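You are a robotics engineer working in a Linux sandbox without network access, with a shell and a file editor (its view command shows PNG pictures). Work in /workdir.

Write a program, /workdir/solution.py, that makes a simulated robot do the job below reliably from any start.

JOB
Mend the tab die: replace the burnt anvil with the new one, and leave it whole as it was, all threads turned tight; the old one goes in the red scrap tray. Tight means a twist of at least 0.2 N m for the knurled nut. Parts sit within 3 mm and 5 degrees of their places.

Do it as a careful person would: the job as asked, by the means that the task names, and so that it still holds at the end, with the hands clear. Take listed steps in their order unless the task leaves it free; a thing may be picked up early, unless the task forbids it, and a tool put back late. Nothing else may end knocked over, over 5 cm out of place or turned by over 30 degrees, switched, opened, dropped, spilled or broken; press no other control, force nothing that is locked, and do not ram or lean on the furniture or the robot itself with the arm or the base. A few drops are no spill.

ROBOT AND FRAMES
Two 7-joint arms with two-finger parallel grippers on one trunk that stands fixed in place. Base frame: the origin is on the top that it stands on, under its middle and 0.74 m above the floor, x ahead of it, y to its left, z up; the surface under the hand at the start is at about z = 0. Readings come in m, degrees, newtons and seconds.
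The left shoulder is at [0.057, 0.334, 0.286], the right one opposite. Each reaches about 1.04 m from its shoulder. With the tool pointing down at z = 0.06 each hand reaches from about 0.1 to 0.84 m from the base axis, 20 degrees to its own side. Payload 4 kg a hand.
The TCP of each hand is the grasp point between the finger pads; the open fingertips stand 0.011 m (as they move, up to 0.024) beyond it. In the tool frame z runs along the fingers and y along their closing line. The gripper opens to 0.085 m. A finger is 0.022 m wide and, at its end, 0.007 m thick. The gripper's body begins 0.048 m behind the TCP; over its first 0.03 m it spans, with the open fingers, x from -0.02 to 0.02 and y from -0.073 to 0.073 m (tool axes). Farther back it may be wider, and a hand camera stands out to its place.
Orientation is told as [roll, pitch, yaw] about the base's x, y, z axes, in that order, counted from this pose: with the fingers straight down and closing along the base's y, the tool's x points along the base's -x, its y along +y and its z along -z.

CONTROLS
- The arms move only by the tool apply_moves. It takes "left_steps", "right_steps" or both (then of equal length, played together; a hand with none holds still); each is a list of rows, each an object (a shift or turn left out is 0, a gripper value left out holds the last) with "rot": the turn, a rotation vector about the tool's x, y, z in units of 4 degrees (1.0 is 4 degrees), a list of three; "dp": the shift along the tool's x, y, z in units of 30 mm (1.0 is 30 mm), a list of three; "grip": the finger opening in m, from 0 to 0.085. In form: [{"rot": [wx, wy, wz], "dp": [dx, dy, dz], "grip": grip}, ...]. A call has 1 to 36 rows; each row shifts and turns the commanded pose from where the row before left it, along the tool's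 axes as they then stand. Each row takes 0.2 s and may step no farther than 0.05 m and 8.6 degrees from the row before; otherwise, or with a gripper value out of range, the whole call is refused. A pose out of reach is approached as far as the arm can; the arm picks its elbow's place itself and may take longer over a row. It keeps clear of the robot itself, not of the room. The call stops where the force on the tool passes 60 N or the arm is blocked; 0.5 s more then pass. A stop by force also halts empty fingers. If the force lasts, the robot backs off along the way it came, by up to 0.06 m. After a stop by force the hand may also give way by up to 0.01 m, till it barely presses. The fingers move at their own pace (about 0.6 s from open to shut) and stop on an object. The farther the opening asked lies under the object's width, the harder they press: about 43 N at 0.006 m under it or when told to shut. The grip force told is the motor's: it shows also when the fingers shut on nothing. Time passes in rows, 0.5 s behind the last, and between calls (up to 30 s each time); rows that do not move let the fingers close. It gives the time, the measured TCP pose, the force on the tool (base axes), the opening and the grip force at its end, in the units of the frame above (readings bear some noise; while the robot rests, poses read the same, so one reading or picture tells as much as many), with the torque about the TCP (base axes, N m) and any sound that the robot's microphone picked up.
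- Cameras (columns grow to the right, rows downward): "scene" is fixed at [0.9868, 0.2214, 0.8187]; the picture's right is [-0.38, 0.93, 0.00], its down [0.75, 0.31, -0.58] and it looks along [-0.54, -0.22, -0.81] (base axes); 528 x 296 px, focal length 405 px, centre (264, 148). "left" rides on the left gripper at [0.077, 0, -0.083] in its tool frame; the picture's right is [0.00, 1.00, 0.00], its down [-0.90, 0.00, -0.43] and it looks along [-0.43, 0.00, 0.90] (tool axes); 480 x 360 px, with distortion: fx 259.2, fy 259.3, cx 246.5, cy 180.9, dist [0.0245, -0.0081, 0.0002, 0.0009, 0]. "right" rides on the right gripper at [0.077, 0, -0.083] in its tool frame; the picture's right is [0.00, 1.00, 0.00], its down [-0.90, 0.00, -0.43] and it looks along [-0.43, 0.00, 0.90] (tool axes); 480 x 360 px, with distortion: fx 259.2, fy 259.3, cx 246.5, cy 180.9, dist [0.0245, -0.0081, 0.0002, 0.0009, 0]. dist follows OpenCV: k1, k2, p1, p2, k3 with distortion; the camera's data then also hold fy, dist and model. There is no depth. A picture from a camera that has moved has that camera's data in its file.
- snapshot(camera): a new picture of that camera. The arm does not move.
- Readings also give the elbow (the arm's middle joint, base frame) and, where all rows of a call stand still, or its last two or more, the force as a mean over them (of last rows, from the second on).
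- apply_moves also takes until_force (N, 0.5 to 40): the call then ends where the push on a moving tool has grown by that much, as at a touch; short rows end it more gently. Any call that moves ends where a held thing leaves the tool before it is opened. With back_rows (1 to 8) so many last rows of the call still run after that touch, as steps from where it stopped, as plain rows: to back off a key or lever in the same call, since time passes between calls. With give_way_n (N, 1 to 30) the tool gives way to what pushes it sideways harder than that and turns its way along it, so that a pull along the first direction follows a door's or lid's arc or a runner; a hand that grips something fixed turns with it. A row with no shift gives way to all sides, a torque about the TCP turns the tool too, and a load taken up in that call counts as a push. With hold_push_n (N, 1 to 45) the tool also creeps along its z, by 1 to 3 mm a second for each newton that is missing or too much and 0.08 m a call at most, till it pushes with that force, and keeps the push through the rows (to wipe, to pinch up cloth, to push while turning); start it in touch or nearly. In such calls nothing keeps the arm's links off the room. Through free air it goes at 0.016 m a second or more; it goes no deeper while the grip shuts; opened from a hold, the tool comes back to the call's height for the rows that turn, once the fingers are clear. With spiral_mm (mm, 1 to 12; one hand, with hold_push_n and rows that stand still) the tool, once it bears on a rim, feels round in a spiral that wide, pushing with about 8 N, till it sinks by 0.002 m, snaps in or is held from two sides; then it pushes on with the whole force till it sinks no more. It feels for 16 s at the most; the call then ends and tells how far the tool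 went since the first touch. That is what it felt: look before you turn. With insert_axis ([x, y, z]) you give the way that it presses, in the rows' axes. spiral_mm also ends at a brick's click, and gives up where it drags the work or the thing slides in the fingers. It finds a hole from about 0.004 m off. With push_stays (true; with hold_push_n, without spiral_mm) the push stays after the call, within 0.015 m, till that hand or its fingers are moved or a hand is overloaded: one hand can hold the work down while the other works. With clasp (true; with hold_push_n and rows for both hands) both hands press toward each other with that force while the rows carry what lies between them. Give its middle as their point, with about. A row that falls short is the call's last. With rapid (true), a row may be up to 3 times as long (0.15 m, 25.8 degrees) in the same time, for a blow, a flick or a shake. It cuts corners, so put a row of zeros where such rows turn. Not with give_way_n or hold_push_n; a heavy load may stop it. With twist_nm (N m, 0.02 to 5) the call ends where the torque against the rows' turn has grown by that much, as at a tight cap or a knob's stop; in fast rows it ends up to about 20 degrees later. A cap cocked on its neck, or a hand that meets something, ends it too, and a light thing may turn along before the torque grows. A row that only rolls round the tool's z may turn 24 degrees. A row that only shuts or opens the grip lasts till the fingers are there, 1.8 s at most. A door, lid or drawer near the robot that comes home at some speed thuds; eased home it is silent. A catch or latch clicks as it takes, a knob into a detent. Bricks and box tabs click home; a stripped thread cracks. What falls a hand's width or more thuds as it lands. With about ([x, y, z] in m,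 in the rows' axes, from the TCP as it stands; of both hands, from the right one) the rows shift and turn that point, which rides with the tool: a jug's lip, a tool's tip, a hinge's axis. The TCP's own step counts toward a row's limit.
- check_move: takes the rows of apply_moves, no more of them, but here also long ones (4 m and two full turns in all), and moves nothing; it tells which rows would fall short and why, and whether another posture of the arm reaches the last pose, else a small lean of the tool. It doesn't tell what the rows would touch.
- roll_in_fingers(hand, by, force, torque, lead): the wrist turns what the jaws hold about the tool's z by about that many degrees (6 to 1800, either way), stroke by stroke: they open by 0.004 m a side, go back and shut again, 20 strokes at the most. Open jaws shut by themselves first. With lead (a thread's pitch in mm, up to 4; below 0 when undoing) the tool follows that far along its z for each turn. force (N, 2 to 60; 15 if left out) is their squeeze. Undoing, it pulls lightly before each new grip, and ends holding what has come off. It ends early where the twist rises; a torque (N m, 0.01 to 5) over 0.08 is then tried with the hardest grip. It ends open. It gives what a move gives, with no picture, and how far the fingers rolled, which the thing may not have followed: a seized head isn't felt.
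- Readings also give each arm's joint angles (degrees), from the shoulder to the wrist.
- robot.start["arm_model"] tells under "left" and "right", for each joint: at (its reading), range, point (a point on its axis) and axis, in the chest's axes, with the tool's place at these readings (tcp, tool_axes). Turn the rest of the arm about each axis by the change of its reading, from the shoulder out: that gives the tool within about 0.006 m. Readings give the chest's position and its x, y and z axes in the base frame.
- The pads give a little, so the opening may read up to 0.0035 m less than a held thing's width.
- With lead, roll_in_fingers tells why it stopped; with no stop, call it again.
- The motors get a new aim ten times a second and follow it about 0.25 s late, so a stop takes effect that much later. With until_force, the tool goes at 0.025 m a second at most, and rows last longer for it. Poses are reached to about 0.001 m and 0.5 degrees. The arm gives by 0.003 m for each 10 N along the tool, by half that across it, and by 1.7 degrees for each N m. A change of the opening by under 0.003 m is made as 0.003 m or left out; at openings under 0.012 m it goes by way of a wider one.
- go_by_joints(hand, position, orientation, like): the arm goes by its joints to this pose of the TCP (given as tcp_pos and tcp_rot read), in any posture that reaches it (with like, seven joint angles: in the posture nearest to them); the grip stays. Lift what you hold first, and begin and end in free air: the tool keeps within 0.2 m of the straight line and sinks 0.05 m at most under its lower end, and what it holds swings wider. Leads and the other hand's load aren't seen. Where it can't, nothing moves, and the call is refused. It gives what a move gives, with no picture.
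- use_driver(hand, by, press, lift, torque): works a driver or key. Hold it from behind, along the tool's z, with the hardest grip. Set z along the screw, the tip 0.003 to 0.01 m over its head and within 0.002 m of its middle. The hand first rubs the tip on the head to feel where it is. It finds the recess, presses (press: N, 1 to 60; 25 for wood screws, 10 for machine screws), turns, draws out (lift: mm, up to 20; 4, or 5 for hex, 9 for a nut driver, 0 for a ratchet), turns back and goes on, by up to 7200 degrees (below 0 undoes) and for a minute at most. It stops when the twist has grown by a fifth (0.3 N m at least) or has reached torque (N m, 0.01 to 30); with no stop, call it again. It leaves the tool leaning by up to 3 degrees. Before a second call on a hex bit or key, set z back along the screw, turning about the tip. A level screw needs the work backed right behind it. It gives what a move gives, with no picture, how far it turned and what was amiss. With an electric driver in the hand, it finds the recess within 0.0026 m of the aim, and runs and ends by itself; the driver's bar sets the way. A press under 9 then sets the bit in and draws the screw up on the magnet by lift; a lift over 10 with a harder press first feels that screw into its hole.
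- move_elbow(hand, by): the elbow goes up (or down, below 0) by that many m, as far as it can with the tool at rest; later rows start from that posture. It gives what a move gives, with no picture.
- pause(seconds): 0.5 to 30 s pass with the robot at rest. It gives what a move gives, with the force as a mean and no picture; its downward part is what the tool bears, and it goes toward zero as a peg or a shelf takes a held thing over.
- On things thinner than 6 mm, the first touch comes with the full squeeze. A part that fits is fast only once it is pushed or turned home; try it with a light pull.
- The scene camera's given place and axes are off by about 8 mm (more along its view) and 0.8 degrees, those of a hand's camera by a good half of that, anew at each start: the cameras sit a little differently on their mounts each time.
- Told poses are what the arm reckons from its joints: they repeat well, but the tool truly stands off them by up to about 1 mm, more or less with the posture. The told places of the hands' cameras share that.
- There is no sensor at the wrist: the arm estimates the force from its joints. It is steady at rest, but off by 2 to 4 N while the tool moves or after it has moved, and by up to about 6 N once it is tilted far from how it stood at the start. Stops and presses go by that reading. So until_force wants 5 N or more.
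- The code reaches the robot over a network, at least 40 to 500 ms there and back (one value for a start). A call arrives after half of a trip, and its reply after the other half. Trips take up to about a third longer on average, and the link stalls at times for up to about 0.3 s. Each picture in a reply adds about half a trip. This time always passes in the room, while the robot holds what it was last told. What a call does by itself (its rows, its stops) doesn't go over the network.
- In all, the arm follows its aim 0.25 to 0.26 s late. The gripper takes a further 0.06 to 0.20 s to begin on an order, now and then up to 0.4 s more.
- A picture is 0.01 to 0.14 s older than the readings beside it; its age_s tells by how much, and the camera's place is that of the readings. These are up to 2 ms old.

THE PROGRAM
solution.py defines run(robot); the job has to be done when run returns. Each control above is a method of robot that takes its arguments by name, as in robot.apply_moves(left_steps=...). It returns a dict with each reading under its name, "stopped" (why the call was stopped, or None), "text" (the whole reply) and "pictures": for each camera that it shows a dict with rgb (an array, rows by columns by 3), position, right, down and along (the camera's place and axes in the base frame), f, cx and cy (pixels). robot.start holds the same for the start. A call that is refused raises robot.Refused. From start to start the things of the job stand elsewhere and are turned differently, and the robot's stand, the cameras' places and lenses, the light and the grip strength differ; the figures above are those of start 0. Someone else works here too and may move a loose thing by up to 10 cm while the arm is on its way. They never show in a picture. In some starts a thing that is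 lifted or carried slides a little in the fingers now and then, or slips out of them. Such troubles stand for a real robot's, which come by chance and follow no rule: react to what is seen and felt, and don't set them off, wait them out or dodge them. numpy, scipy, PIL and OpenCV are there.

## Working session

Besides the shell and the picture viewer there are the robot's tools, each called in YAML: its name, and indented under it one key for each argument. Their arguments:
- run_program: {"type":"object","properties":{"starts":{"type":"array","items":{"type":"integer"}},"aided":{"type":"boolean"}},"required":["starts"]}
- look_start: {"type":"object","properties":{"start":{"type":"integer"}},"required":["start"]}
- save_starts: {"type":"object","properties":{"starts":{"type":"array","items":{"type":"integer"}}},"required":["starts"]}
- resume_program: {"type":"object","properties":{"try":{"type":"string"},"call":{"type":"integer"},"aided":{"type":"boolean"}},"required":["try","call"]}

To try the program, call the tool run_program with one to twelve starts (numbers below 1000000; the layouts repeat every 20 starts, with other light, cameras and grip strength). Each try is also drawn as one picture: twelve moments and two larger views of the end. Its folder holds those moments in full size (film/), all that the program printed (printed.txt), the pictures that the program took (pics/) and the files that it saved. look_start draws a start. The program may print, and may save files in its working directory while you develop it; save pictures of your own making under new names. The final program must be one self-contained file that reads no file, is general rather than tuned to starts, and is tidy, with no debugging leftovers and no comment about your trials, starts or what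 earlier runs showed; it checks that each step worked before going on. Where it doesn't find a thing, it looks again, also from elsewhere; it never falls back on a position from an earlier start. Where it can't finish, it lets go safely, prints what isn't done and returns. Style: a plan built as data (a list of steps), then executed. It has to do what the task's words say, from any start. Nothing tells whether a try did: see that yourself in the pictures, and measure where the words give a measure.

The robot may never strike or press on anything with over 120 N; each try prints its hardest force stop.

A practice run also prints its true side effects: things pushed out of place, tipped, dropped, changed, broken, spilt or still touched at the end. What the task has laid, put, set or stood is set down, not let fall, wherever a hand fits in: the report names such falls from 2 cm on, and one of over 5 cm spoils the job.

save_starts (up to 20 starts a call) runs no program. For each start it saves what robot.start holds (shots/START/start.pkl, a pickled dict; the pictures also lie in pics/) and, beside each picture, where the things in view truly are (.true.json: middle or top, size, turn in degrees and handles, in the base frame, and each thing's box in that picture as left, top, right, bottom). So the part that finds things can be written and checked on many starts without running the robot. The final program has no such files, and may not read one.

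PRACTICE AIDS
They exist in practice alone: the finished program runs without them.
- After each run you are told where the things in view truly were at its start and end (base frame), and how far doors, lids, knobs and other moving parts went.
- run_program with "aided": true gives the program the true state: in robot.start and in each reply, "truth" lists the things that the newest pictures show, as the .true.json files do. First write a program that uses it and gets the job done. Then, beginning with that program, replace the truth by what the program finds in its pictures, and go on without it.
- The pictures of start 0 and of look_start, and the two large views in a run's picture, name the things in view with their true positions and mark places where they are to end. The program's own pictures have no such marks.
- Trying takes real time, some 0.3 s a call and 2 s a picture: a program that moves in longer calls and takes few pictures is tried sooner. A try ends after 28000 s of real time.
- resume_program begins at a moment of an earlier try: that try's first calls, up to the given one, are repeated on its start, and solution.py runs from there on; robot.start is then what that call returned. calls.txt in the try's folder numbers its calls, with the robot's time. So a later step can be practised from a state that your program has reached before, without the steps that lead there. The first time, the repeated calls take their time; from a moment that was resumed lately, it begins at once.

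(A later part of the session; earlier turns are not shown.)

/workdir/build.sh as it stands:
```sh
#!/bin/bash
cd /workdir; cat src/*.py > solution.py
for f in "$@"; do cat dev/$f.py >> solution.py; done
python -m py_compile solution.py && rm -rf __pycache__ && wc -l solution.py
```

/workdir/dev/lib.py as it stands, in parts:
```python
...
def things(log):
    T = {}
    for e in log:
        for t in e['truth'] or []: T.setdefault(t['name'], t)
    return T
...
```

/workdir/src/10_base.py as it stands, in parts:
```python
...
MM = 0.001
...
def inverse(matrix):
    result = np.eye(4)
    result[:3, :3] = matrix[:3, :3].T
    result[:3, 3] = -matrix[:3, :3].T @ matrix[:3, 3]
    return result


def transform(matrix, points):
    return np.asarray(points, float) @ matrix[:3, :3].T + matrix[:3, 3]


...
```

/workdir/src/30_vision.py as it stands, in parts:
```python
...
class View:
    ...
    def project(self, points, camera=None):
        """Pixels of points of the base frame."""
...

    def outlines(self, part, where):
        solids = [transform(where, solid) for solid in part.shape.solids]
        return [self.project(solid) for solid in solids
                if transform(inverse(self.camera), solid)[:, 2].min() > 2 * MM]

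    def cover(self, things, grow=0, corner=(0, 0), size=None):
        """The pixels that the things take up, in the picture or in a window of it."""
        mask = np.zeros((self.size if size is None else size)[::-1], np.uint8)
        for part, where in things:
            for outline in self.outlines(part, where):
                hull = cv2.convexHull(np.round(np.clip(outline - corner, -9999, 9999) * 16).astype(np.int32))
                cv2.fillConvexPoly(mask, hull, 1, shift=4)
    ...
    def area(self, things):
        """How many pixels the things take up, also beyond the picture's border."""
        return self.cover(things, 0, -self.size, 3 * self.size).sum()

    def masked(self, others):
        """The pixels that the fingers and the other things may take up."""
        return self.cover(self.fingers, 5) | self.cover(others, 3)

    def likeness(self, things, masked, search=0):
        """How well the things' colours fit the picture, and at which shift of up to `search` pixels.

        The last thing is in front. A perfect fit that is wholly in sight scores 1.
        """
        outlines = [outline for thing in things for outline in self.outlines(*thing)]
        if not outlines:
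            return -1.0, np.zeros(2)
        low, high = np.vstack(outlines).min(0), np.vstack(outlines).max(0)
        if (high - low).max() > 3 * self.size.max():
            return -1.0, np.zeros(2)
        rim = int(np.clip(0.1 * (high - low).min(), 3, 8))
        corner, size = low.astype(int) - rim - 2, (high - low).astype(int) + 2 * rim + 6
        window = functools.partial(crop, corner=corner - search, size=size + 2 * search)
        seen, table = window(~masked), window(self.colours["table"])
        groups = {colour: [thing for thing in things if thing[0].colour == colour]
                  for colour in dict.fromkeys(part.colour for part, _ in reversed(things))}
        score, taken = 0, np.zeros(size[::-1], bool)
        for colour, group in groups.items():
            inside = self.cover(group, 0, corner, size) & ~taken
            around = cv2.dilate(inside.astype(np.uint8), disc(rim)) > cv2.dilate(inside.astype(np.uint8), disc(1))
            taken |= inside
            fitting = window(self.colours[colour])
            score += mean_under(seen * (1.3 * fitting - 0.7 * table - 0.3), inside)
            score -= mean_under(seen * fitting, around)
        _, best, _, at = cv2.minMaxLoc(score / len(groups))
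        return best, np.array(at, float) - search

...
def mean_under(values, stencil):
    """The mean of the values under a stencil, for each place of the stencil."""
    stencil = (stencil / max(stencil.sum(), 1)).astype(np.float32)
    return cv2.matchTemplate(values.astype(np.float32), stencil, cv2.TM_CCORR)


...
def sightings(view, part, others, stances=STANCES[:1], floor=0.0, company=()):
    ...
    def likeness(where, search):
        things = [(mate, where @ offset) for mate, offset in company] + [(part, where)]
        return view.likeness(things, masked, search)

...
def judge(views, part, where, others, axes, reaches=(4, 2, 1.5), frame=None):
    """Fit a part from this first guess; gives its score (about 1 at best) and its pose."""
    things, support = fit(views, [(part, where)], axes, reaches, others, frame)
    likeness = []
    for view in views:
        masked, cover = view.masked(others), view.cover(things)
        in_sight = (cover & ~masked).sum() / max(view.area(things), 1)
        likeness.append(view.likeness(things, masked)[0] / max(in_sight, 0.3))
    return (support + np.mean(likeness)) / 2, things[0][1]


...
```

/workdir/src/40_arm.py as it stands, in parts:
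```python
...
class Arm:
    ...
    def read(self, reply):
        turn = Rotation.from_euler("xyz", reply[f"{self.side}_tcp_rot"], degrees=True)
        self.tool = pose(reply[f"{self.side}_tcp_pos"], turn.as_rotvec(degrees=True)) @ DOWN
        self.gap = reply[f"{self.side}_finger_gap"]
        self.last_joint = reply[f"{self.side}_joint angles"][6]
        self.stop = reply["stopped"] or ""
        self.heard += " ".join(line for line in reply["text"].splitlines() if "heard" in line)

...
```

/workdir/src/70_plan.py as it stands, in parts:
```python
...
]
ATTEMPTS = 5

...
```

```bash
cd /workdir; wc -l src/*; head -70 runs/015_start3/out.txt | cut -c1-190
```

```text
   83 src/10_base.py
  157 src/20_shapes.py
  325 src/30_vision.py
  140 src/40_arm.py
   68 src/50_bench.py
  495 src/60_job.py
   42 src/70_plan.py
 1310 total
STEP find the die cpu 0
  #1 apply  [411.5 204.7 351.3] [0.  0.1 0. ] F [0.1 0.  0.2] gap 0.0853 
  #2 go_by {'position': [0.3609, -0.2814, 0.4959], 'orientation': [0, 0, -60], 'like': [10, 10, 0, 70, 0, 100, 100]} [411.5 204.6 351.3] [0.  0.1 0. ] F [0.1 0.1 0.2] gap 0.0853 
  #3 apply  [614.1  65.3 299.3] [  0.1   0.1 154. ] F [ 0.4  1.3 -0.1] gap 0.0853 
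  #4 picture 0
  #5 apply  [591.2  51.  260. ] [ -0.1  -0.2 151.8] F [0.4 1.2 0.7] gap 0.0853 
  #6 picture 1
  #7 apply  [571.9   1.5 218.9] [-0.1  0.1 42. ] F [1.  1.5 0.7] gap 0.0853 
  #8 picture 2
  #9 apply  [497.4  69.  170.4] [-0.2  0.  96.7] F [1.4 1.4 1. ] gap 0.0853 
  #10 picture 3
  #11 apply  [588.7 131.5 190. ] [  0.    0.  152.2] F [-0.2  0.2  0.8] gap 0.0853 
  #12 picture 4
  #13 apply  [524.9 119.1 169.9] [   0.2    0.2 -153.3] F [1.  1.3 1. ] gap 0.0853 
  #14 picture 5
  #15 apply  [620.2  94.  219.1] [ -0.3   0.4 -98.2] F [0.7 1.9 0.2] gap 0.0853 
  #16 picture 6
STEP find the new anvil cpu 3
  #17 apply  [ 473.2 -118.9  131. ] [  0.2   0.1 132.6] F [0.2 1.6 1.5] gap 0.0853 
  #18 picture 7
  #19 apply  [ 473.  -118.   129.6] [-0.1 -0.1 62.1] F [0.2 1.1 1.2] gap 0.0853 
  #20 picture 8
  #21 apply  [ 472.9 -118.   130.1] [   0.1    0.3 -157.8] F [0.6 0.9 0.1] gap 0.0853 
  #22 picture 9
    judge new anvil xyZ n=3 0.71 moved 1.4 10.5 err [-0.9  1.  -0.2] yaw -1.5 tilt 0.0/0
    judge new anvil xyZ n=3 0.71 moved 0.5 6.5 err [-0.9  1.  -0.2] yaw -1.5 tilt 0.0/0
    judge new anvil xyZ n=3 0.36 moved 1.2 10.8 err [ 1.6 -2.3 -0.3] yaw 1.2 tilt 180.0/0
    judge new anvil xyZ n=3 0.41 moved 0.9 2.4 err [ 1.7 -1.7 -0.3] yaw -1.6 tilt 180.0/0
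    judge new anvil xyZ n=3 0.41 moved 0.3 4.5 err [ 0.6 -0.8 -0.3] yaw -16.5 tilt 180.0/0
    judge new anvil xyZ n=3 0.63 moved 1.0 21.2 err [-1.2  1.2 -0.2] yaw 4.8 tilt 0.0/0
    judge new anvil xyZ n=3 0.53 moved 0.3 12.9 err [-1.7  1.8 -0.2] yaw -15.1 tilt 0.0/0
    judge new anvil xyZ n=3 0.37 moved 1.0 4.8 err [-0.8  2.  -0.2] yaw -52.8 tilt 0.0/0
    judge new anvil xyZ n=3 0.36 moved 0.6 9.2 err [ 0.8 -0.2 -0.3] yaw -28.8 tilt 180.0/0
    judge new anvil xyZ n=3 0.37 moved 1.2 1.4 err [-1.3  1.3 -0.2] yaw -62.6 tilt 0.0/0
STEP find the scrap tray cpu 5
  #23 apply  [716.5  39.1 152.6] [  0.   19.7 156. ] F [0.9 0.8 0.6] gap 0.0853 
  #24 picture 10
    judge scrap tray xyZ n=1 0.72 moved 0.2 0.0 err [-0.8  0.5  0. ] yaw -0.0 tilt 0.0/0
    judge scrap tray xyZ n=1 0.34 moved 0.3 0.9 err [-2.8  0.9  0. ] yaw -19.1 tilt 0.0/0
    judge scrap tray xyZ n=1 0.32 moved 0.4 1.2 err [-3.5  0.7  0. ] yaw 22.8 tilt 0.0/0
    judge scrap tray xyZ n=1 0.28 moved 0.6 0.0 err [ 9.6 10.3  0. ] yaw 90.0 tilt 0.0/0
    judge scrap tray xyZ n=1 0.25 moved 0.3 0.7 err [-0.6  0.2  0. ] yaw 66.3 tilt 0.0/0
    judge scrap tray xyZ n=1 0.27 moved 0.4 1.0 err [-1.9 -0.6  0. ] yaw -65.0 tilt 0.0/0
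    judge scrap tray xyZ n=1 0.24 moved 0.6 2.7 err [-3.7  2.   0. ] yaw -37.3 tilt 0.0/0
    judge scrap tray xyZ n=1 0.23 moved 0.9 0.4 err [-2.7 -0.   0. ] yaw 44.4 tilt 0.0/0
    judge scrap tray xyZ n=1 0.23 moved 0.6 2.5 err [13.2  4.   0. ] yaw 82.5 tilt 0.0/0
STEP take off the stop bar cpu 6
  #25 apply  [548.8  56.9 215.4] [  0.    0.3 179.8] F [1.  1.4 1.3] gap 0.0853 
  #26 picture 11
    judge stop bar xyZ n=1 0.47 moved 0.2 0.0 err [-0.6  0.6 -0. ] yaw -0.1 tilt 0.0/0
    judge stop bar xyZ n=1 0.47 moved 0.2 0.0 err [-0.6  0.6 -0. ] yaw -0.1 tilt 0.0/0
  #27 apply  [561.   51.  250.1] [  0.2   0.1 150.8] F [0.8 1.2 0.6] gap 0.0853 
  #28 picture 12
  #29 apply  [554.3  86.6 249.5] [  -0.2    0.1 -118.1] F [1.1 1.3 1. ] gap 0.0853 
  #30 picture 13
  #31 apply  [674.9  78.6 246.5] [-10.    0.   68.4] F [ 1.1 -0.2  0.7] gap 0.0853 
  #32 picture 14
  #33 apply  [646.2 219.2 249.6] [  0.    0.1 168.8] F [1.1 0.7 0.9] gap 0.0853 
  #34 picture 15
  #35 apply  [468.2 234.7 249.6] [   0.    -0.2 -105.6] F [1.1 0.8 0.8] gap 0.0853 
  #36 picture 16
  #37 apply  [371.5  64.7 249.3] [ 0.1 -0.2 50.9] F [ 0.8  0.6 -0.2] gap 0.0853 
  #38 picture 17
  #39 apply  [473.5 -81.4 250.3] [ -0.2   0.  134.8] F [ 1.7  1.1 -1. ] gap 0.0853 
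  #40 picture 18
  #41 apply  [606.1 -36.2 245.9] [  10.1    0.1 -125.2] F [1.  0.9 0.8] gap 0.0853 
  #42 picture 19
PRINT take off the stop bar: the stop bar is nowhere to be seen
  #43 apply  [606.  -36.2 245.9] [  10.1    0.1 -125.2] F [1.  0.9 0.8] gap 0.0853 
  #44 apply  [605.6 -36.2 276.2] [  10.1    0.1 -125.2] F [-0.1  0.4  1.7] gap 0.0853 
```

```bash
cd /workdir; python - <<'E'
s=open('src/30_vision.py').read()
s=s.replace('''    def outlines(self, part, where):
        solids = [transform(where, solid) for solid in part.shape.solids]
        return [self.project(solid) for solid in solids
                if transform(inverse(self.camera), solid)[:, 2].min() > 2 * MM]

    def cover(self, things, grow=0, corner=(0, 0), size=None):
        """The pixels that the things take up, in the picture or in a window of it."""
        mask = np.zeros((self.size if size is None else size)[::-1], np.uint8)
        for part, where in things:
            for outline in self.outlines(part, where):
''','''    def outlines(self, part, where, above=-1.0):
        solids = [transform(where, solid) for solid in part.shape.solids]
        return [self.project(solid) for solid in solids
                if solid[:, 2].max() > above and transform(inverse(self.camera), solid)[:, 2].min() > 2 * MM]

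    def cover(self, things, grow=0, corner=(0, 0), size=None, above=-1.0):
        """The pixels that the things take up, in the picture or in a window of it."""
        mask = np.zeros((self.size if size is None else size)[::-1], np.uint8)
        for part, where in things:
            for outline in self.outlines(part, where, above):
''')
s=s.replace('''    def masked(self, others):
        """The pixels that the fingers and the other things may take up."""
        return self.cover(self.fingers, 5) | self.cover(others, 3)

    def likeness(self, things, masked, search=0):
        """How well the things' colours fit the picture, and at which shift of up to `search` pixels.

        The last thing is in front. A perfect fit that is wholly in sight scores 1.
        """''','''    def masked(self, others, above=-1.0):
        """The pixels of the fingers and of those pieces of other things that reach above a height."""
        return self.cover(self.fingers, 4) | self.cover(others, 3, above=above)

    def likeness(self, things, hidden, masked, search=0):
        """How well the things' colours fit the picture, and at which shift of up to `search` pixels.

        The last thing is in front. Hidden pixels do not count inside the things, masked ones
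        not around them. A perfect fit that is wholly in sight scores 1.
        """''')
s=s.replace('''        seen, table = window(~masked), window(self.colours["table"])''','''        seen, open_ground, table = window(~hidden), window(~masked), window(self.colours["table"])''')
s=s.replace("score -= mean_under(seen * fitting, around)","score -= mean_under(open_ground * fitting, around)")
s=s.replace("return view.likeness(things, masked, search)","return view.likeness(things, masked, masked, search)")
s=s.replace('''    likeness = []
    for view in views:
        masked, cover = view.masked(others), view.cover(things)
        in_sight = (cover & ~masked).sum() / max(view.area(things), 1)
        likeness.append(view.likeness(things, masked)[0] / max(in_sight, 0.3))''','''    top, likeness = transform(things[0][1], part.shape.corners)[:, 2].max(), []
    for view in views:
        hidden = view.masked(others, top - 3 * MM)
        in_sight = (view.cover(things) & ~hidden).sum() / max(view.area(things), 1)
        likeness.append(view.likeness(things, hidden, view.masked(others))[0] / max(in_sight, 0.3))''')
open('src/30_vision.py','w').write(s)
s=open('src/70_plan.py').read()
s=s.replace("ATTEMPTS = 5","ATTEMPTS = 2")
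open('src/70_plan.py','w').write(s)
E
./build.sh hooks
```

```text
1372 solution.py
```

run_program:
  starts: [3,4,8]
  aided: true

```text
start 3: the program ran to its end; ended at 388 s after 137 calls; force stops 0; side effects: die burnt is still touched; picture: runs/016_start3/film.png
truly, at the start (base frame, m): new anvil middle [0.474, -0.117, 0.014], turned 171.0 degrees; keeper plate middle [0.55, 0.091, 0.044], turned -180.0 degrees; upper die shoe middle [0.55, 0.063, 0.073], turned -180.0 degrees; knurled nut middle [0.55, 0.108, 0.055], turned -180.0 degrees; stop bar middle [0.55, 0.057, 0.096], turned 180.0 degrees; red scrap tray top [0.765, 0.02, 0.004], turned -177.0 degrees; die leaflet middle [0.524, -0.276, 0.133], turned 174.0 degrees; anvil holder middle [0.4, -0.015, 0.005], turned 180.0 degrees
truly, at the end (base frame, m): anvil middle [0.561, 0.075, 0.038], turned 180.0 degrees; new anvil middle [0.474, -0.117, 0.014], turned 171.0 degrees; keeper plate middle [0.7, 0.151, 0.004], turned 180.0 degrees; upper die shoe middle [0.55, 0.21, 0.013], turned -179.0 degrees; knurled nut middle [0.416, 0.135, 0.007], turned -153.0 degrees; stop bar middle [0.551, -0.045, 0.007], turned 180.0 degrees; burnt anvil middle [0.768, 0.018, 0.049], turned 156.0 degrees; red scrap tray top [0.765, 0.02, 0.004], turned -177.0 degrees; scrap tray middle [0.765, 0.02, 0.015], turned -177.0 degrees; red plug middle [1.004, -0.005, 0.007], turned 90.0 degrees; black plug middle [1.008, 0.045, 0.007], turned 90.0 degrees; blue plug middle [1.02, -0.055, 0.007], turned 90.0 degrees; anvil holder middle [0.4, -0.015, 0.005], turned 180.0 degrees; die leaflet middle [0.524, -0.276, 0.133], turned 174.0 degrees
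put the burnt anvil in the scrap tray: the burnt anvil met something on its way down
put the burnt anvil in the scrap tray: the burnt anvil met something on its way down
Not done: put the burnt anvil in the scrap tray; set the new anvil in its pocket; put back the keeper plate; turn the knurled nut tight; put back the upper shoe; press the stop bar home; take the hand clear.

start 4: the program ran to its end; ended at 420 s after 133 calls; force stops 0; side effects: die burnt is still touched; picture: runs/016_start4/film.png
truly, at the start (base frame, m): new anvil middle [0.42, -0.092, 0.007], turned 163.0 degrees; keeper plate middle [0.5, 0.041, 0.044], turned -180.0 degrees; upper die shoe middle [0.5, 0.013, 0.073], turned -180.0 degrees; knurled nut middle [0.5, 0.058, 0.055], turned -180.0 degrees; stop bar middle [0.5, 0.007, 0.096], turned 180.0 degrees; red scrap tray top [0.715, -0.03, 0.004], turned -177.0 degrees; die leaflet middle [0.51, -0.277, 0.133], turned 179.0 degrees; anvil holder middle [0.467, -0.128, 0.005], turned 168.0 degrees; scrap tray middle [0.715, -0.03, 0.015], turned -177.0 degrees
truly, at the end (base frame, m): anvil middle [0.511, 0.025, 0.038], turned -180.0 degrees; new anvil middle [0.42, -0.092, 0.007], turned 163.0 degrees; keeper plate middle [0.351, 0.101, 0.004], turned -180.0 degrees; upper die shoe middle [0.68, 0.13, 0.013], turned -180.0 degrees; knurled nut middle [0.578, -0.097, 0.007], turned -153.0 degrees; stop bar middle [0.486, 0.145, 0.007], turned 180.0 degrees; burnt anvil middle [0.698, -0.017, 0.163], turned -177.0 degrees; red scrap tray top [0.715, -0.03, 0.004], turned -177.0 degrees; scrap tray middle [0.715, -0.03, 0.015], turned -177.0 degrees; anvil holder middle [0.467, -0.128, 0.005],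 turned 168.0 degrees; red plug middle [0.954, -0.055, 0.007], turned 90.0 degrees; black plug middle [0.958, -0.005, 0.007], turned 90.0 degrees; die leaflet middle [0.51, -0.277, 0.133], turned 179.0 degrees
put the burnt anvil in the scrap tray: the burnt anvil met something on its way down
put the burnt anvil in the scrap tray: the tray is out of reach
Not done: put the burnt anvil in the scrap tray; set the new anvil in its pocket; put back the keeper plate; turn the knurled nut tight; put back the upper shoe; press the stop bar home; take the hand clear.

start 8: the program ran to its end; ended at 774 s after 254 calls; force stops 0; side effects: none; picture: runs/016_start8/film.png
truly, at the start (base frame, m): new anvil middle [0.468, 0.262, 0.014], turned -96.0 degrees; keeper plate middle [0.36, 0.276, 0.044], turned -135.0 degrees; upper die shoe middle [0.38, 0.257, 0.073], turned -135.0 degrees; knurled nut middle [0.348, 0.288, 0.055], turned -135.0 degrees; stop bar middle [0.384, 0.252, 0.096], turned -135.0 degrees; red scrap tray top [0.562, 0.378, 0.004], turned -132.0 degrees; die leaflet middle [0.582, -0.001, 0.133], turned -119.0 degrees; anvil holder middle [0.329, 0.095, 0.005], turned -135.0 degrees; yellow plug middle [0.694, 0.616, 0.007], turned 135.0 degrees; scrap tray middle [0.562, 0.378, 0.015], turned -132.0 degrees; black plug middle [0.717, 0.568, 0.007], turned 135.0 degrees; red plug middle [0.749, 0.529, 0.007], turned 135.0 degrees; blue plug middle [0.796, 0.505, 0.007], turned 135.0 degrees
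truly, at the end (base frame, m): keeper plate middle [0.361, 0.276, 0.044], turned -135.0 degrees; upper die shoe middle [0.38, 0.257, 0.073], turned -135.0 degrees; knurled nut middle [0.348, 0.288, 0.055], turned -31.0 degrees; stop bar middle [0.384, 0.252, 0.096], turned -135.0 degrees; burnt anvil middle [0.564, 0.378, 0.018], turned -175.0 degrees; red scrap tray top [0.562, 0.378, 0.004], turned -132.0 degrees; anvil holder middle [0.329, 0.095, 0.005], turned -135.0 degrees; scrap tray middle [0.562, 0.378, 0.015], turned -132.0 degrees; die leaflet middle [0.582, -0.001, 0.133], turned -119.0 degrees
The die is mended.
```

```bash
cd /workdir && ls && wc -l src/*.py dev/*.py && ls runs | tail -8
```

```text
build.sh
dev
pics
runs
shots
solution.py
src
start0
v
   83 src/10_base.py
  157 src/20_shapes.py
  326 src/30_vision.py
  140 src/40_arm.py
   68 src/50_bench.py
  495 src/60_job.py
   42 src/70_plan.py
   66 dev/base.py
   76 dev/base2.py
   12 dev/crop.py
   42 dev/exp1.py
   82 dev/fit1.py
   66 dev/geo.py
   61 dev/hooks.py
   20 dev/lib.py
   14 dev/mont.py
    9 dev/ms.py
   11 dev/showlog.py
   28 dev/util.py
 1798 total
014_start3
014_start5
014_start8
014_start9
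015_start3
016_start3
016_start4
016_start8
```

```bash
cd /workdir && cat src/10_base.py src/20_shapes.py
```

```text
import functools
import itertools
import math
from dataclasses import dataclass

import cv2
import numpy as np
from scipy.optimize import least_squares
from scipy.spatial.transform import Rotation

MM = 0.001
UP = np.array([0.0, 0.0, 1.0])


class Trouble(Exception):
    """A step cannot be completed."""


# ---------------------------------------------------------------------------
# Poses: 4x4 matrices, lengths in metres, angles in degrees
# ---------------------------------------------------------------------------

def pose(xyz=(0, 0, 0), turn=(0, 0, 0)):
    """A pose from a position and a rotation vector."""
    matrix = np.eye(4)
    matrix[:3, :3] = cv2.Rodrigues(np.radians(np.asarray(turn, float)))[0]
    matrix[:3, 3] = xyz
    return matrix


def shift(x=0.0, y=0.0, z=0.0):
    return pose((x, y, z))


def spin(x=0.0, y=0.0, z=0.0):
    return pose(turn=(x, y, z))


def inverse(matrix):
    result = np.eye(4)
    result[:3, :3] = matrix[:3, :3].T
    result[:3, 3] = -matrix[:3, :3].T @ matrix[:3, 3]
    return result


def transform(matrix, points):
    return np.asarray(points, float) @ matrix[:3, :3].T + matrix[:3, 3]


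def place_of(matrix):
    return matrix[:3, 3].copy()


def turn_of(matrix):
    return Rotation.from_matrix(matrix[:3, :3]).as_rotvec(degrees=True)


def yaw_of(matrix):
    return math.degrees(math.atan2(matrix[1, 0], matrix[0, 0]))


def tilt_of(matrix):
    return math.degrees(math.acos(np.clip(matrix[2, 2], -1, 1)))


def norm(vector):
    return float(np.linalg.norm(vector))


def unit(vectors):
    return vectors / np.maximum(np.linalg.norm(vectors, axis=-1, keepdims=True), 1e-12)


def wrap(angle):
    return (angle + 180) % 360 - 180


def apart(a, b):
    """Distance and angle between two poses."""
    return norm(a[:3, 3] - b[:3, 3]), norm(turn_of(inverse(a) @ b))


DOWN = spin(y=180)


# ---------------------------------------------------------------------------
# Shapes of the die, its parts and the hand (sizes in mm)
# ---------------------------------------------------------------------------

class Shape:
    """Boxes (x0, x1, y0, y1, z0, z1) and upright rods (x, y, radius, z0, z1).

    Slots (x0, x1, y0, y1, z) and rings (x, y, radius, z) are outlines on a top face.
    The first box or rod is the body. Rods show their rims only through rings.
    """

    def __init__(self, boxes=(), rods=(), slots=(), rings=()):
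        self.boxes = np.reshape(boxes, (-1, 3, 2)) * MM
        self.rods = np.reshape(rods, (-1, 5)) * MM
        self.solids = [np.array(list(itertools.product(*box))) for box in self.boxes]
        self.solids += [np.vstack([[x, y, z] + r * circle(24) for z in (z0, z1)])
                        for x, y, r, z0, z1 in self.rods]
        self.corners = np.vstack(self.solids)
        self.middle = self.solids[0].mean(0)

        edges = [np.zeros((0, 12))]
        for box in self.boxes:
            edges += box_edges(box)
        for x0, x1, y0, y1, z in np.reshape(slots, (-1, 5)) * MM:
            corners = np.array([[x0, y0, z], [x1, y0, z], [x1, y1, z], [x0, y1, z]])
            edges += [line_edge(a, b, UP, UP) for a, b in zip(corners, np.roll(corners, 1, 0))]
        for x, y, r, z in np.reshape(rings, (-1, 4)) * MM:
            out = circle(max(16, int(4 * r / MM)))
            up = np.broadcast_to(UP, out.shape)
            edges.append(np.hstack([[x, y, z] + r * out, np.cross(UP, out), up, up]))
        self.points, self.tangents, self.face_a, self.face_b = np.hsplit(np.vstack(edges), 4)

    def hides(self, points, eye, grow=-0.3 * MM):
        """Which of the points the shape hides from the eye (all in its own frame)."""
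        ray = eye - points
        ray[np.abs(ray) < 1e-9] = 1e-9
        hidden = np.zeros(len(points), bool)
        for box in self.boxes:
            ends = np.stack([(box[:, 0] - grow - points) / ray, (box[:, 1] + grow - points) / ray])
            hidden |= np.maximum(ends.min(0).max(1), 0) < np.minimum(ends.max(0).min(1), 1)
        for x, y, r, z0, z1 in self.rods:
            offset, flat = points[:, :2] - [x, y], ray[:, :2]
            a, b = (flat * flat).sum(1), (offset * flat).sum(1)
            root = np.sqrt(np.maximum(b * b - a * ((offset * offset).sum(1) - (r + grow) ** 2), 0))
            ends = (np.array([[z0 - grow], [z1 + grow]]) - points[:, 2]) / ray[:, 2]
            enter = np.maximum((-b - root) / a, ends.min(0))
            leave = np.minimum((-b + root) / a, ends.max(0))
            hidden |= np.maximum(enter, 0) < np.minimum(leave, 1)
        return hidden

    def skin(self, spacing=5 * MM):
        """Points spread over the surface."""
        points = [self.corners]
        for box in self.boxes:
            axes = [np.linspace(low, high, 2 + int((high - low) / spacing)) for low, high in box]
            grid = np.stack(np.meshgrid(*axes), -1).reshape(-1, 3)
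            points.append(grid[((grid == box[:, 0]) | (grid == box[:, 1])).any(1)])
        return np.vstack(points)


def circle(count):
    angles = np.linspace(0, 2 * math.pi, count, endpoint=False)
    return np.stack([np.cos(angles), np.sin(angles), 0 * angles], 1)


def line_edge(a, b, face_a, face_b):
    """Samples of a straight edge: point, tangent and the normals of its two faces."""
    tangent = unit(b - a)
    count = int(np.clip(norm(b - a) / (1.5 * MM), 4, 40))
    points = np.linspace(a + tangent * MM, b - tangent * MM, count)
    return np.hstack([points, np.tile(np.r_[tangent, face_a, face_b], (count, 1))])


def box_edges(box):
    axes, edges = np.eye(3), []
    for along, i, j in ((0, 1, 2), (1, 2, 0), (2, 0, 1)):
        for side_i, side_j in itertools.product((0, 1), repeat=2):
            foot = axes[i] * box[i, side_i] + axes[j] * box[j, side_j]
            a, b = foot + np.outer(box[along], axes[along])
            edges.append(line_edge(a, b, axes[i] * (2 * side_i - 1), axes[j] * (2 * side_j - 1)))
    return edges


def tip_length(gap):
    """How far the fingertips stand beyond the TCP."""
    return 0.024 - 0.013 * ((gap - 0.01) / 0.075) ** 2


@functools.lru_cache(maxsize=None)
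def finger_shape(gap_mm):
    half, tip = gap_mm / 2, tip_length(gap_mm * MM) / MM
    links = [(11, half, half + 7, tip - 38, tip),
             (11.5, half + 7, half + 13, tip - 45, tip - 6),
             (19, half + 1, half + 22, tip - 60, tip - 39),
             (20, half / 2, min(half + 45, 74), tip - 75, tip - 52),
             (20, 0, 74, -95, -55)]
    return Shape([(-x, x, *sorted((side * y0, side * y1)), z0, z1)
                  for x, y0, y1, z0, z1 in links for side in (1, -1)])


@functools.lru_cache(maxsize=None)
def hand_points(gap_mm):
    """Points on the fingers, the camera and the wrist, in the tool's frame."""
    rest = Shape([(-40, 40, -45, 45, -140, -75), (40, 100, -48, 48, -125, -72),
                  (-48, 48, -48, 48, -350, -140)])
    return np.vstack([finger_shape(gap_mm).skin(), rest.skin(10 * MM)])


@dataclass(eq=False)
class Part:
    name: str
    shape: Shape
    colour: str = "grey"
    seat: tuple = (0, 0, 0)     # where its origin sits in the die's frame
    width: float = 0            # between the fingers, which close along its y
    depth: float = 0            # the fingertips' height over its origin
    repeat: int = 360           # it looks the same after this turn about its z

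    def handle(self, turn):
        """The tool's pose in the part's frame for setting it into the die."""
        return shift(z=self.depth * MM + tip_length(self.width * MM)) @ spin(z=turn) @ DOWN


def anvil_shape():
    return Shape([(-7, 7, -10, 10, 0, 16), (-4, 4, -6, 6, 16, 27.5)])


BASE = Part("die base", Shape(
    boxes=[(-78, 78, -42, 51, 0, 20.5), (-22, 22, -14, 14, 20.5, 32), (-14, 14, 23.5, 44, 20.5, 39.5),
           (78, 100, -12, 12, 0, 5), (-100, -78, -12, 12, 0, 5)],
    rods=[(x, -18, r, 20, top) for x in (-54, 54) for r, top in ((12, 61), (6, 98.5))]
    + [(0, 33, 3, 40, 57)]))
BAR = Part("stop bar", Shape([(-68, 68, -11, 11, 0, 14)]),
           "red", seat=(0, -18, 89), width=22, depth=2, repeat=180)
SHOE = Part("upper shoe", Shape(
    boxes=[(-72, 72, -24, 24, 12.5, 26)],
    rods=[(x, -6, 10, 0, 13) for x in (-54, 54)] + [(x, 12, 3, 2, 13) for x in (-11, 11)],
    rings=[(x, -6, 6.3, 26) for x in (-54, 54)]),
    "grey", seat=(0, -12, 60), width=48, depth=13.5)
NUT = Part("knurled nut", Shape(rods=[(0, 0, 13, 0, 13)], rings=[(0, 0, 12.3, 14), (0, 0, 3.1, 14)]),
           "gold", seat=(0, 33, 48), width=26, depth=3, repeat=10)
KEEPER = Part("keeper plate", Shape(
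    boxes=[(-26, 26, -30.5, 30.5, 0, 8)],
    slots=[(x - 4.7, x + 4.7, -22.2, -8.8, 8) for x in (-11, 11)],
    rings=[(0, 17.5, 3.4, 8)]),
    "beige", seat=(0, 15.5, 40), width=61, depth=2)
NEW, SOUND = (Part(name, anvil_shape(), "grey", width=12, depth=17.5, repeat=180)
              for name in ("new anvil", "sound anvil"))
BURNT = Part("burnt anvil", anvil_shape(), "black", width=12, depth=17.5, repeat=180)
POCKETS = ((-11, 0, 24), (11, 0, 24))
TRAY = Part("scrap tray", Shape(
    [(-50, 50, -38, 38, 0, 4)]
    + [(*sorted((side * 49, side * 55)), -42, 42, 4, 30) for side in (1, -1)]
    + [(-55, 55, *sorted((side * 37, side * 42)), 4, 30) for side in (1, -1)]),
    "red", repeat=180)
```

```bash
cd /workdir && cat src/30_vision.py
```

```text
# ---------------------------------------------------------------------------
# Seeing: colour regions find a thing roughly, its edges give the exact pose.
# A "thing" is a pair of a part and its pose.
# ---------------------------------------------------------------------------

HAND_CAMERA = shift(0.0769, 0, -0.0835) @ spin(y=-25.5) @ spin(z=90)
STANCES = (spin(), spin(x=90), spin(y=90), spin(x=180))


class View:
    """One picture, with the pose of its camera and its pixels sorted by colour."""

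    def __init__(self, picture, gap=None, mount=None, table_tint=None):
        self.lens = picture
        axes = np.stack([picture[key] for key in ("right", "down", "along")], 1)
        told = pose(picture["position"], Rotation.from_matrix(axes).as_rotvec(degrees=True))
        self.told, self.camera = told, told if mount is None else told @ mount
        self.tool = told @ inverse(HAND_CAMERA)
        self.fingers = [] if gap is None else [(Part("fingers", finger_shape(round(gap / MM))), self.tool)]
        rgb = np.asarray(picture["rgb"], np.float32)
        self.image = cv2.GaussianBlur(rgb, (0, 0), 0.6)
        self.size = np.array(rgb.shape[1::-1])

        soft = cv2.GaussianBlur(rgb, (0, 0), 0.8) + 8
        tint = np.log(soft[..., :1] / soft[..., [2, 1]])
        bluish = (tint[..., 0] <= min(-0.2, np.percentile(tint[..., 0], 30)) + 0.05) & (soft[..., 2] > 60)
        self.table_tint = np.median(tint[bluish], 0) if table_tint is None else table_tint
        warm, reddish = np.moveaxis(tint - self.table_tint, 2, 0)
        table = (np.abs(warm) < 0.1) & (np.abs(reddish) < 0.07)
        self.brightness = np.median(soft[table].mean(1)) if table.sum() > 500 else 140.0
        self.light = soft.mean(2) / self.brightness
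        pale = (warm > 0.18) & (reddish > 0.05) & (reddish < 0.7) & (self.light > 0.45)
        self.colours = {"table": table & (self.light > 0.45), "red": reddish > 0.7, "pale": pale,
                        "grey": pale & (warm < 0.62), "beige": pale & (warm > 0.35) & (warm < 1.0),
                        "gold": (warm > 0.42) & (reddish > 0.05) & (reddish < 0.75),
                        "black": (self.light < 0.62) & (warm > 0.12) & (reddish > 0.05) & (reddish < 0.8)}

    def project(self, points, camera=None):
        """Pixels of points of the base frame."""
        local = transform(inverse(self.camera if camera is None else camera), points)
        x, y = (local[..., :2] / np.maximum(local[..., 2:], 5 * MM)).T
        k1, k2, p1, p2, k3 = self.lens.get("dist", np.zeros(5))
        r = np.minimum(x * x + y * y, 3)
        scale = 1 + k1 * r + k2 * r ** 2 + k3 * r ** 3
        u = x * scale + 2 * p1 * x * y + p2 * (r + 2 * x * x)
        v = y * scale + 2 * p2 * x * y + p1 * (r + 2 * y * y)
        return np.stack([self.lens["cx"] - 0.5 + self.lens["f"] * u,
                         self.lens["cy"] - 0.5 + self.lens.get("fy", self.lens["f"]) * v], -1)

    def on_plane(self, pixel, height):
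        """The point at this height that a pixel shows."""
        eye, aim = place_of(self.camera), np.array(pixel, float)
        for _ in range(3):
            ray = self.camera[:3, :3] @ np.r_[(aim - [self.lens["cx"], self.lens["cy"]]) / self.lens["f"], 1]
            point = eye + ray * (height - eye[2]) / min(ray[2], -0.05)
            aim += pixel - self.project(point)
        return point

    def outlines(self, part, where, above=-1.0):
        solids = [transform(where, solid) for solid in part.shape.solids]
        return [self.project(solid) for solid in solids
                if solid[:, 2].max() > above and transform(inverse(self.camera), solid)[:, 2].min() > 2 * MM]

    def cover(self, things, grow=0, corner=(0, 0), size=None, above=-1.0):
        """The pixels that the things take up, in the picture or in a window of it."""
        mask = np.zeros((self.size if size is None else size)[::-1], np.uint8)
        for part, where in things:
            for outline in self.outlines(part, where, above):
                hull = cv2.convexHull(np.round(np.clip(outline - corner, -9999, 9999) * 16).astype(np.int32))
                cv2.fillConvexPoly(mask, hull, 1, shift=4)
        return (cv2.dilate(mask, disc(grow)) if grow else mask) > 0

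    def area(self, things):
        """How many pixels the things take up, also beyond the picture's border."""
        return self.cover(things, 0, -self.size, 3 * self.size).sum()

    def masked(self, others, above=-1.0):
        """The pixels of the fingers and of those pieces of other things that reach above a height."""
        return self.cover(self.fingers, 4) | self.cover(others, 3, above=above)

    def likeness(self, things, hidden, masked, search=0):
        """How well the things' colours fit the picture, and at which shift of up to `search` pixels.

        The last thing is in front. Hidden pixels do not count inside the things, masked ones
        not around them. A perfect fit that is wholly in sight scores 1.
        """
        outlines = [outline for thing in things for outline in self.outlines(*thing)]
        if not outlines:
            return -1.0, np.zeros(2)
        low, high = np.vstack(outlines).min(0), np.vstack(outlines).max(0)
        if (high - low).max() > 3 * self.size.max():
            return -1.0, np.zeros(2)
        rim = int(np.clip(0.1 * (high - low).min(), 3, 8))
        corner, size = low.astype(int) - rim - 2, (high - low).astype(int) + 2 * rim + 6
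        window = functools.partial(crop, corner=corner - search, size=size + 2 * search)
        seen, open_ground, table = window(~hidden), window(~masked), window(self.colours["table"])
        groups = {colour: [thing for thing in things if thing[0].colour == colour]
                  for colour in dict.fromkeys(part.colour for part, _ in reversed(things))}
        score, taken = 0, np.zeros(size[::-1], bool)
        for colour, group in groups.items():
            inside = self.cover(group, 0, corner, size) & ~taken
            around = cv2.dilate(inside.astype(np.uint8), disc(rim)) > cv2.dilate(inside.astype(np.uint8), disc(1))
            taken |= inside
            fitting = window(self.colours[colour])
            score += mean_under(seen * (1.3 * fitting - 0.7 * table - 0.3), inside)
            score -= mean_under(open_ground * fitting, around)
        _, best, _, at = cv2.minMaxLoc(score / len(groups))
        return best, np.array(at, float) - search

    def blobs(self, colour, masked):
        """Middle, area and extent of the regions of one colour."""
        mask = cv2.morphologyEx((self.colours[colour] & ~masked).astype(np.uint8), cv2.MORPH_OPEN, disc(1))
        _, _, stats, middles = cv2.connectedComponentsWithStats(mask)
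        return [(middle, stat[4], stat[2:4].max()) for middle, stat in zip(middles[1:], stats[1:]) if stat[4] >= 12]

    def share(self, colour, points, masked):
        """Which share of the points that are in sight has this colour (None if too few are)."""
        u, v = np.round(self.project(points)).astype(int).T
        inside = (u >= 0) & (v >= 0) & (u < self.size[0]) & (v < self.size[1])
        u, v = u[inside], v[inside]
        seen = self.colours[colour][v, u][~masked[v, u]]
        return seen.mean() if len(seen) >= 0.15 * len(points) else None

    def edges(self, things, others, reach, colour=None):
        """The visible edge points of the things, and the nearest edge in the picture for each.

        With a colour, only the things' outline is matched, to the border of that colour.
        """
        eye, rows = place_of(self.camera), []
        for part, where in things:
            shape = part.shape
            points, sight = transform(where, shape.points), transform(inverse(where), eye) - shape.points
            facing = [(sight * face).sum(1) > 0 for face in (shape.face_a, shape.face_b)]
            underside = np.minimum(shape.face_a @ where[2, :3], shape.face_b @ where[2, :3]) < -0.5
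            row = np.c_[points, shape.tangents @ where[:3, :3].T, np.where(underside, 0.4, 1.0)]
            rows.append(row[facing[0] ^ facing[1] if colour else facing[0] | facing[1]])
        rows = np.vstack(rows)
        for part, where in [*things, *others, *self.fingers]:
            back, grow = inverse(where), 0.6 * MM if part.name == "fingers" else -0.3 * MM
            rows = rows[~part.shape.hides(transform(back, rows[:, :3]), transform(back, eye), grow)]
        pixels = self.project(rows[:, :3])
        inside = ((pixels > 3) & (pixels < self.size - 4)).all(1)
        rows, pixels = rows[inside], pixels[inside]
        normals = unit(self.project(rows[:, :3] + 0.1 * MM * rows[:, 3:6]) - pixels)[:, ::-1] * [1, -1]
        image = self.image * (140 / self.brightness)
        if colour:
            image = cv2.GaussianBlur(self.colours[colour].astype(np.float32) * 100, (0, 0), 0.8)
        offsets, strengths = nearest_edges(image, pixels, normals, reach)
        return Edges(rows[:, :3], pixels + normals * offsets[:, None], normals,
                     rows[:, 6], np.clip((strengths - 3) / 14, 0, 1))


@dataclass
class Edges:
    points: np.ndarray
    pixels: np.ndarray
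    normals: np.ndarray
    weights: np.ndarray
    strengths: np.ndarray

    def errors(self, pixels):
        return ((pixels - self.pixels) * self.normals).sum(1)


def disc(radius):
    return cv2.getStructuringElement(cv2.MORPH_ELLIPSE, (2 * radius + 1, 2 * radius + 1))


def crop(mask, corner, size):
    """A window of a mask, with zeros where it lies outside."""
    move = np.float32([[1, 0, -corner[0]], [0, 1, -corner[1]]])
    return cv2.warpAffine(mask.astype(np.uint8), move, tuple(map(int, size)), flags=cv2.INTER_NEAREST)


def mean_under(values, stencil):
    """The mean of the values under a stencil, for each place of the stencil."""
    stencil = (stencil / max(stencil.sum(), 1)).astype(np.float32)
    return cv2.matchTemplate(values.astype(np.float32), stencil, cv2.TM_CCORR)


def nearest_edges(image, pixels, normals, reach):
    """Along each normal, the offset and the strength of the most likely edge."""
    if not len(pixels):
        return np.zeros(0), np.zeros(0)
    steps = np.arange(-reach - 1, reach + 1.01, 0.5)
    line = pixels[:, None] + normals[:, None] * steps[:, None]
    along = (normals[:, ::-1] * [1, -1])[:, None]
    profile = np.mean([cv2.remap(image, (line + side * along).astype(np.float32), None, cv2.INTER_CUBIC,
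                                 borderMode=cv2.BORDER_REPLICATE) for side in (-1.2, 0, 1.2)], 0)
    slope = np.linalg.norm(np.atleast_3d(profile[:, 2:] - profile[:, :-2]), axis=2)
    before, here, after, steps = slope[:, :-2], slope[:, 1:-1], slope[:, 2:], steps[2:-2]
    merit = np.sqrt(here) * np.exp(-0.75 * (steps / reach) ** 2) * (here >= before) * (here >= after)
    best = np.arange(len(pixels)), merit.argmax(1)
    bend = np.minimum(before[best] - 2 * here[best] + after[best], -1e-6)
    offsets = steps[best[1]] + np.clip(0.25 * (before[best] - after[best]) / bend, -0.5, 0.5)
    return offsets, here[best] * (merit[best] > 0)


def fit(views, things, axes, reaches, others=(), frame=None, colour=None, remount=False):
    """Move the things as one until their edges lie on those in the pictures.

    `axes` names the free shifts (xyz) and turns (XYZ) in the axes of `frame`. With `remount`,
    the camera's seat on the hand is corrected as well. Gives the moved things and the share
    of their edges that is borne out.
    """
    free = ["xyzXYZ".index(axis) for axis in axes] + list(range(6, 12)) * remount
    for reach in reaches:
        found = [view.edges(things, others, reach, colour) for view in views]
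        pivot = np.eye(4) if frame is None else frame.copy()
        pivot[:3, 3] = transform(things[-1][1], things[-1][0].shape.middle)

        def changes(values):
            full = np.zeros(12)
            full[free] = values
            return pivot @ pose(full[:3] * MM, full[3:6]) @ inverse(pivot), pose(full[6:9] * MM, full[9:])

        def errors(values):
            move, mount = changes(values)
            return np.concatenate([edges.errors(view.project(transform(move, edges.points), view.camera @ mount))
                                   for view, edges in zip(views, found)])

        weights, strengths = (np.concatenate([getattr(edges, key) for edges in found])
                              for key in ("weights", "strengths"))
        values = least_squares(lambda x: np.r_[errors(x) * weights * strengths, 0.05 * x], np.zeros(len(free)),
                               loss="cauchy", f_scale=max(0.3, reach / 5), max_nfev=10).x
        support = (weights * strengths ** 0.5) @ np.exp(-errors(values) ** 2) / max(weights.sum(), 30)
        move, mount = changes(values)
        things = [(part, move @ where) for part, where in things]
        for view in views:
            view.camera = view.camera @ mount
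    return things, support


def resting(part, turn, xy, floor=0.0):
    """The pose of a part that is turned so and rests on a level floor with its middle over xy."""
    middle = transform(turn, part.shape.middle)
    lowest = transform(turn, part.shape.corners)[:, 2].min()
    return shift(xy[0] - middle[0], xy[1] - middle[1], floor - lowest) @ turn


def sightings(view, part, others, stances=STANCES[:1], floor=0.0, company=()):
    """Likely poses of a part from its colour, as (likeness, pose), the best first.

    `company` lists things that go with the part, posed in its frame.
    """
    masked, found = view.masked(others), []
    repeat = 360 if company else part.repeat

    def slid(where, offset):
        middle = transform(where, part.shape.middle)
        return shift(*(view.on_plane(view.project(middle) + offset, middle[2]) - middle)) @ where

    def likeness(where, search):
        things = [(mate, where @ offset) for mate, offset in company] + [(part, where)]
        return view.likeness(things, masked, masked, search)

    for pixel, area, extent in view.blobs(part.colour, masked):
        for stance in stances:
            height = transform(resting(part, stance, (0, 0), floor), part.shape.middle)[2]
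            xy = view.on_plane(pixel, height)[:2]
            expected = view.cover([(part, resting(part, stance, xy, floor))]).sum()
            if not 0.25 * expected < area < (8 if company else 3) * expected:
                continue
            search = int(0.15 * extent + 0.5 * abs(area ** 0.5 - expected ** 0.5)) + 2
            for yaw in range(0, repeat if stance[2, 2] ** 2 > 0.5 else 360, 10):
                where = resting(part, spin(z=yaw) @ stance, xy, floor)
                score, offset = likeness(where, search)
                found.append((score, slid(where, offset)))
    best = []
    for _, where in sorted(found, key=lambda item: -item[0])[:24]:
        tries = [resting(part, spin(z=yaw) @ where, transform(where, part.shape.middle), floor) for yaw in (-3, 0, 3)]
        score, offset, where = max(((*likeness(where, 3), where) for where in tries), key=lambda item: item[0])
        best.append((score, slid(where, offset)))
    return sorted(best, key=lambda item: -item[0])


def seated(part, die):
    return die @ shift(*np.multiply(part.seat, MM))


def whole_die(die):
    return [(part, seated(part, die)) for part in (BASE, KEEPER, NUT, SHOE, BAR)]


def spot_die(view):
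    """The rough pose of the assembled die in one picture, with its likeness."""
    to_die = inverse(seated(BAR, np.eye(4)))
    company = [(Part(part.name, part.shape, "pale"), seated(part, to_die)) for part in (KEEPER, NUT, SHOE)]
    found = sightings(view, BAR, [], floor=BAR.seat[2] * MM, company=company)
    return (found[0][0], found[0][1] @ to_die) if found else (0.0, None)


def calibrate(views, die):
    """The die's exact pose and the camera's true seat, from views all round the die."""
    things = whole_die(die)
    bar = fit(views, things[-1:], "xyZ", (20, 10, 5), colour="red", remount=True)[0][0][1]
    things, support = fit(views, whole_die(bar @ inverse(seated(BAR, np.eye(4)))), "xyZ", (4, 2.5, 1.5, 1.5),
                          remount=True)
    return things[0][1], inverse(views[0].told) @ views[0].camera, support


def judge(views, part, where, others, axes, reaches=(4, 2, 1.5), frame=None):
    """Fit a part from this first guess; gives its score (about 1 at best) and its pose."""
    things, support = fit(views, [(part, where)], axes, reaches, others, frame)
    top, likeness = transform(things[0][1], part.shape.corners)[:, 2].max(), []
    for view in views:
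        hidden = view.masked(others, top - 3 * MM)
        in_sight = (view.cover(things) & ~hidden).sum() / max(view.area(things), 1)
        likeness.append(view.likeness(things, hidden, view.masked(others))[0] / max(in_sight, 0.3))
    return (support + np.mean(likeness)) / 2, things[0][1]


def distinct(found, part, limit):
    """The first few of the (score, pose) pairs that are not just the same pose again."""
    kept = []
    for score, where in found:
        if len(kept) < limit and not any(same_pose(part, where, other, 6 * MM, 14) for _, other in kept):
            kept.append((score, where))
    return kept


def same_pose(part, a, b, distance, angle):
    gaps = [apart(a @ spin(z=turn), b) for turn in range(0, 360, part.repeat)]
    return any(gap[0] < distance and gap[1] < angle for gap in gaps)
```

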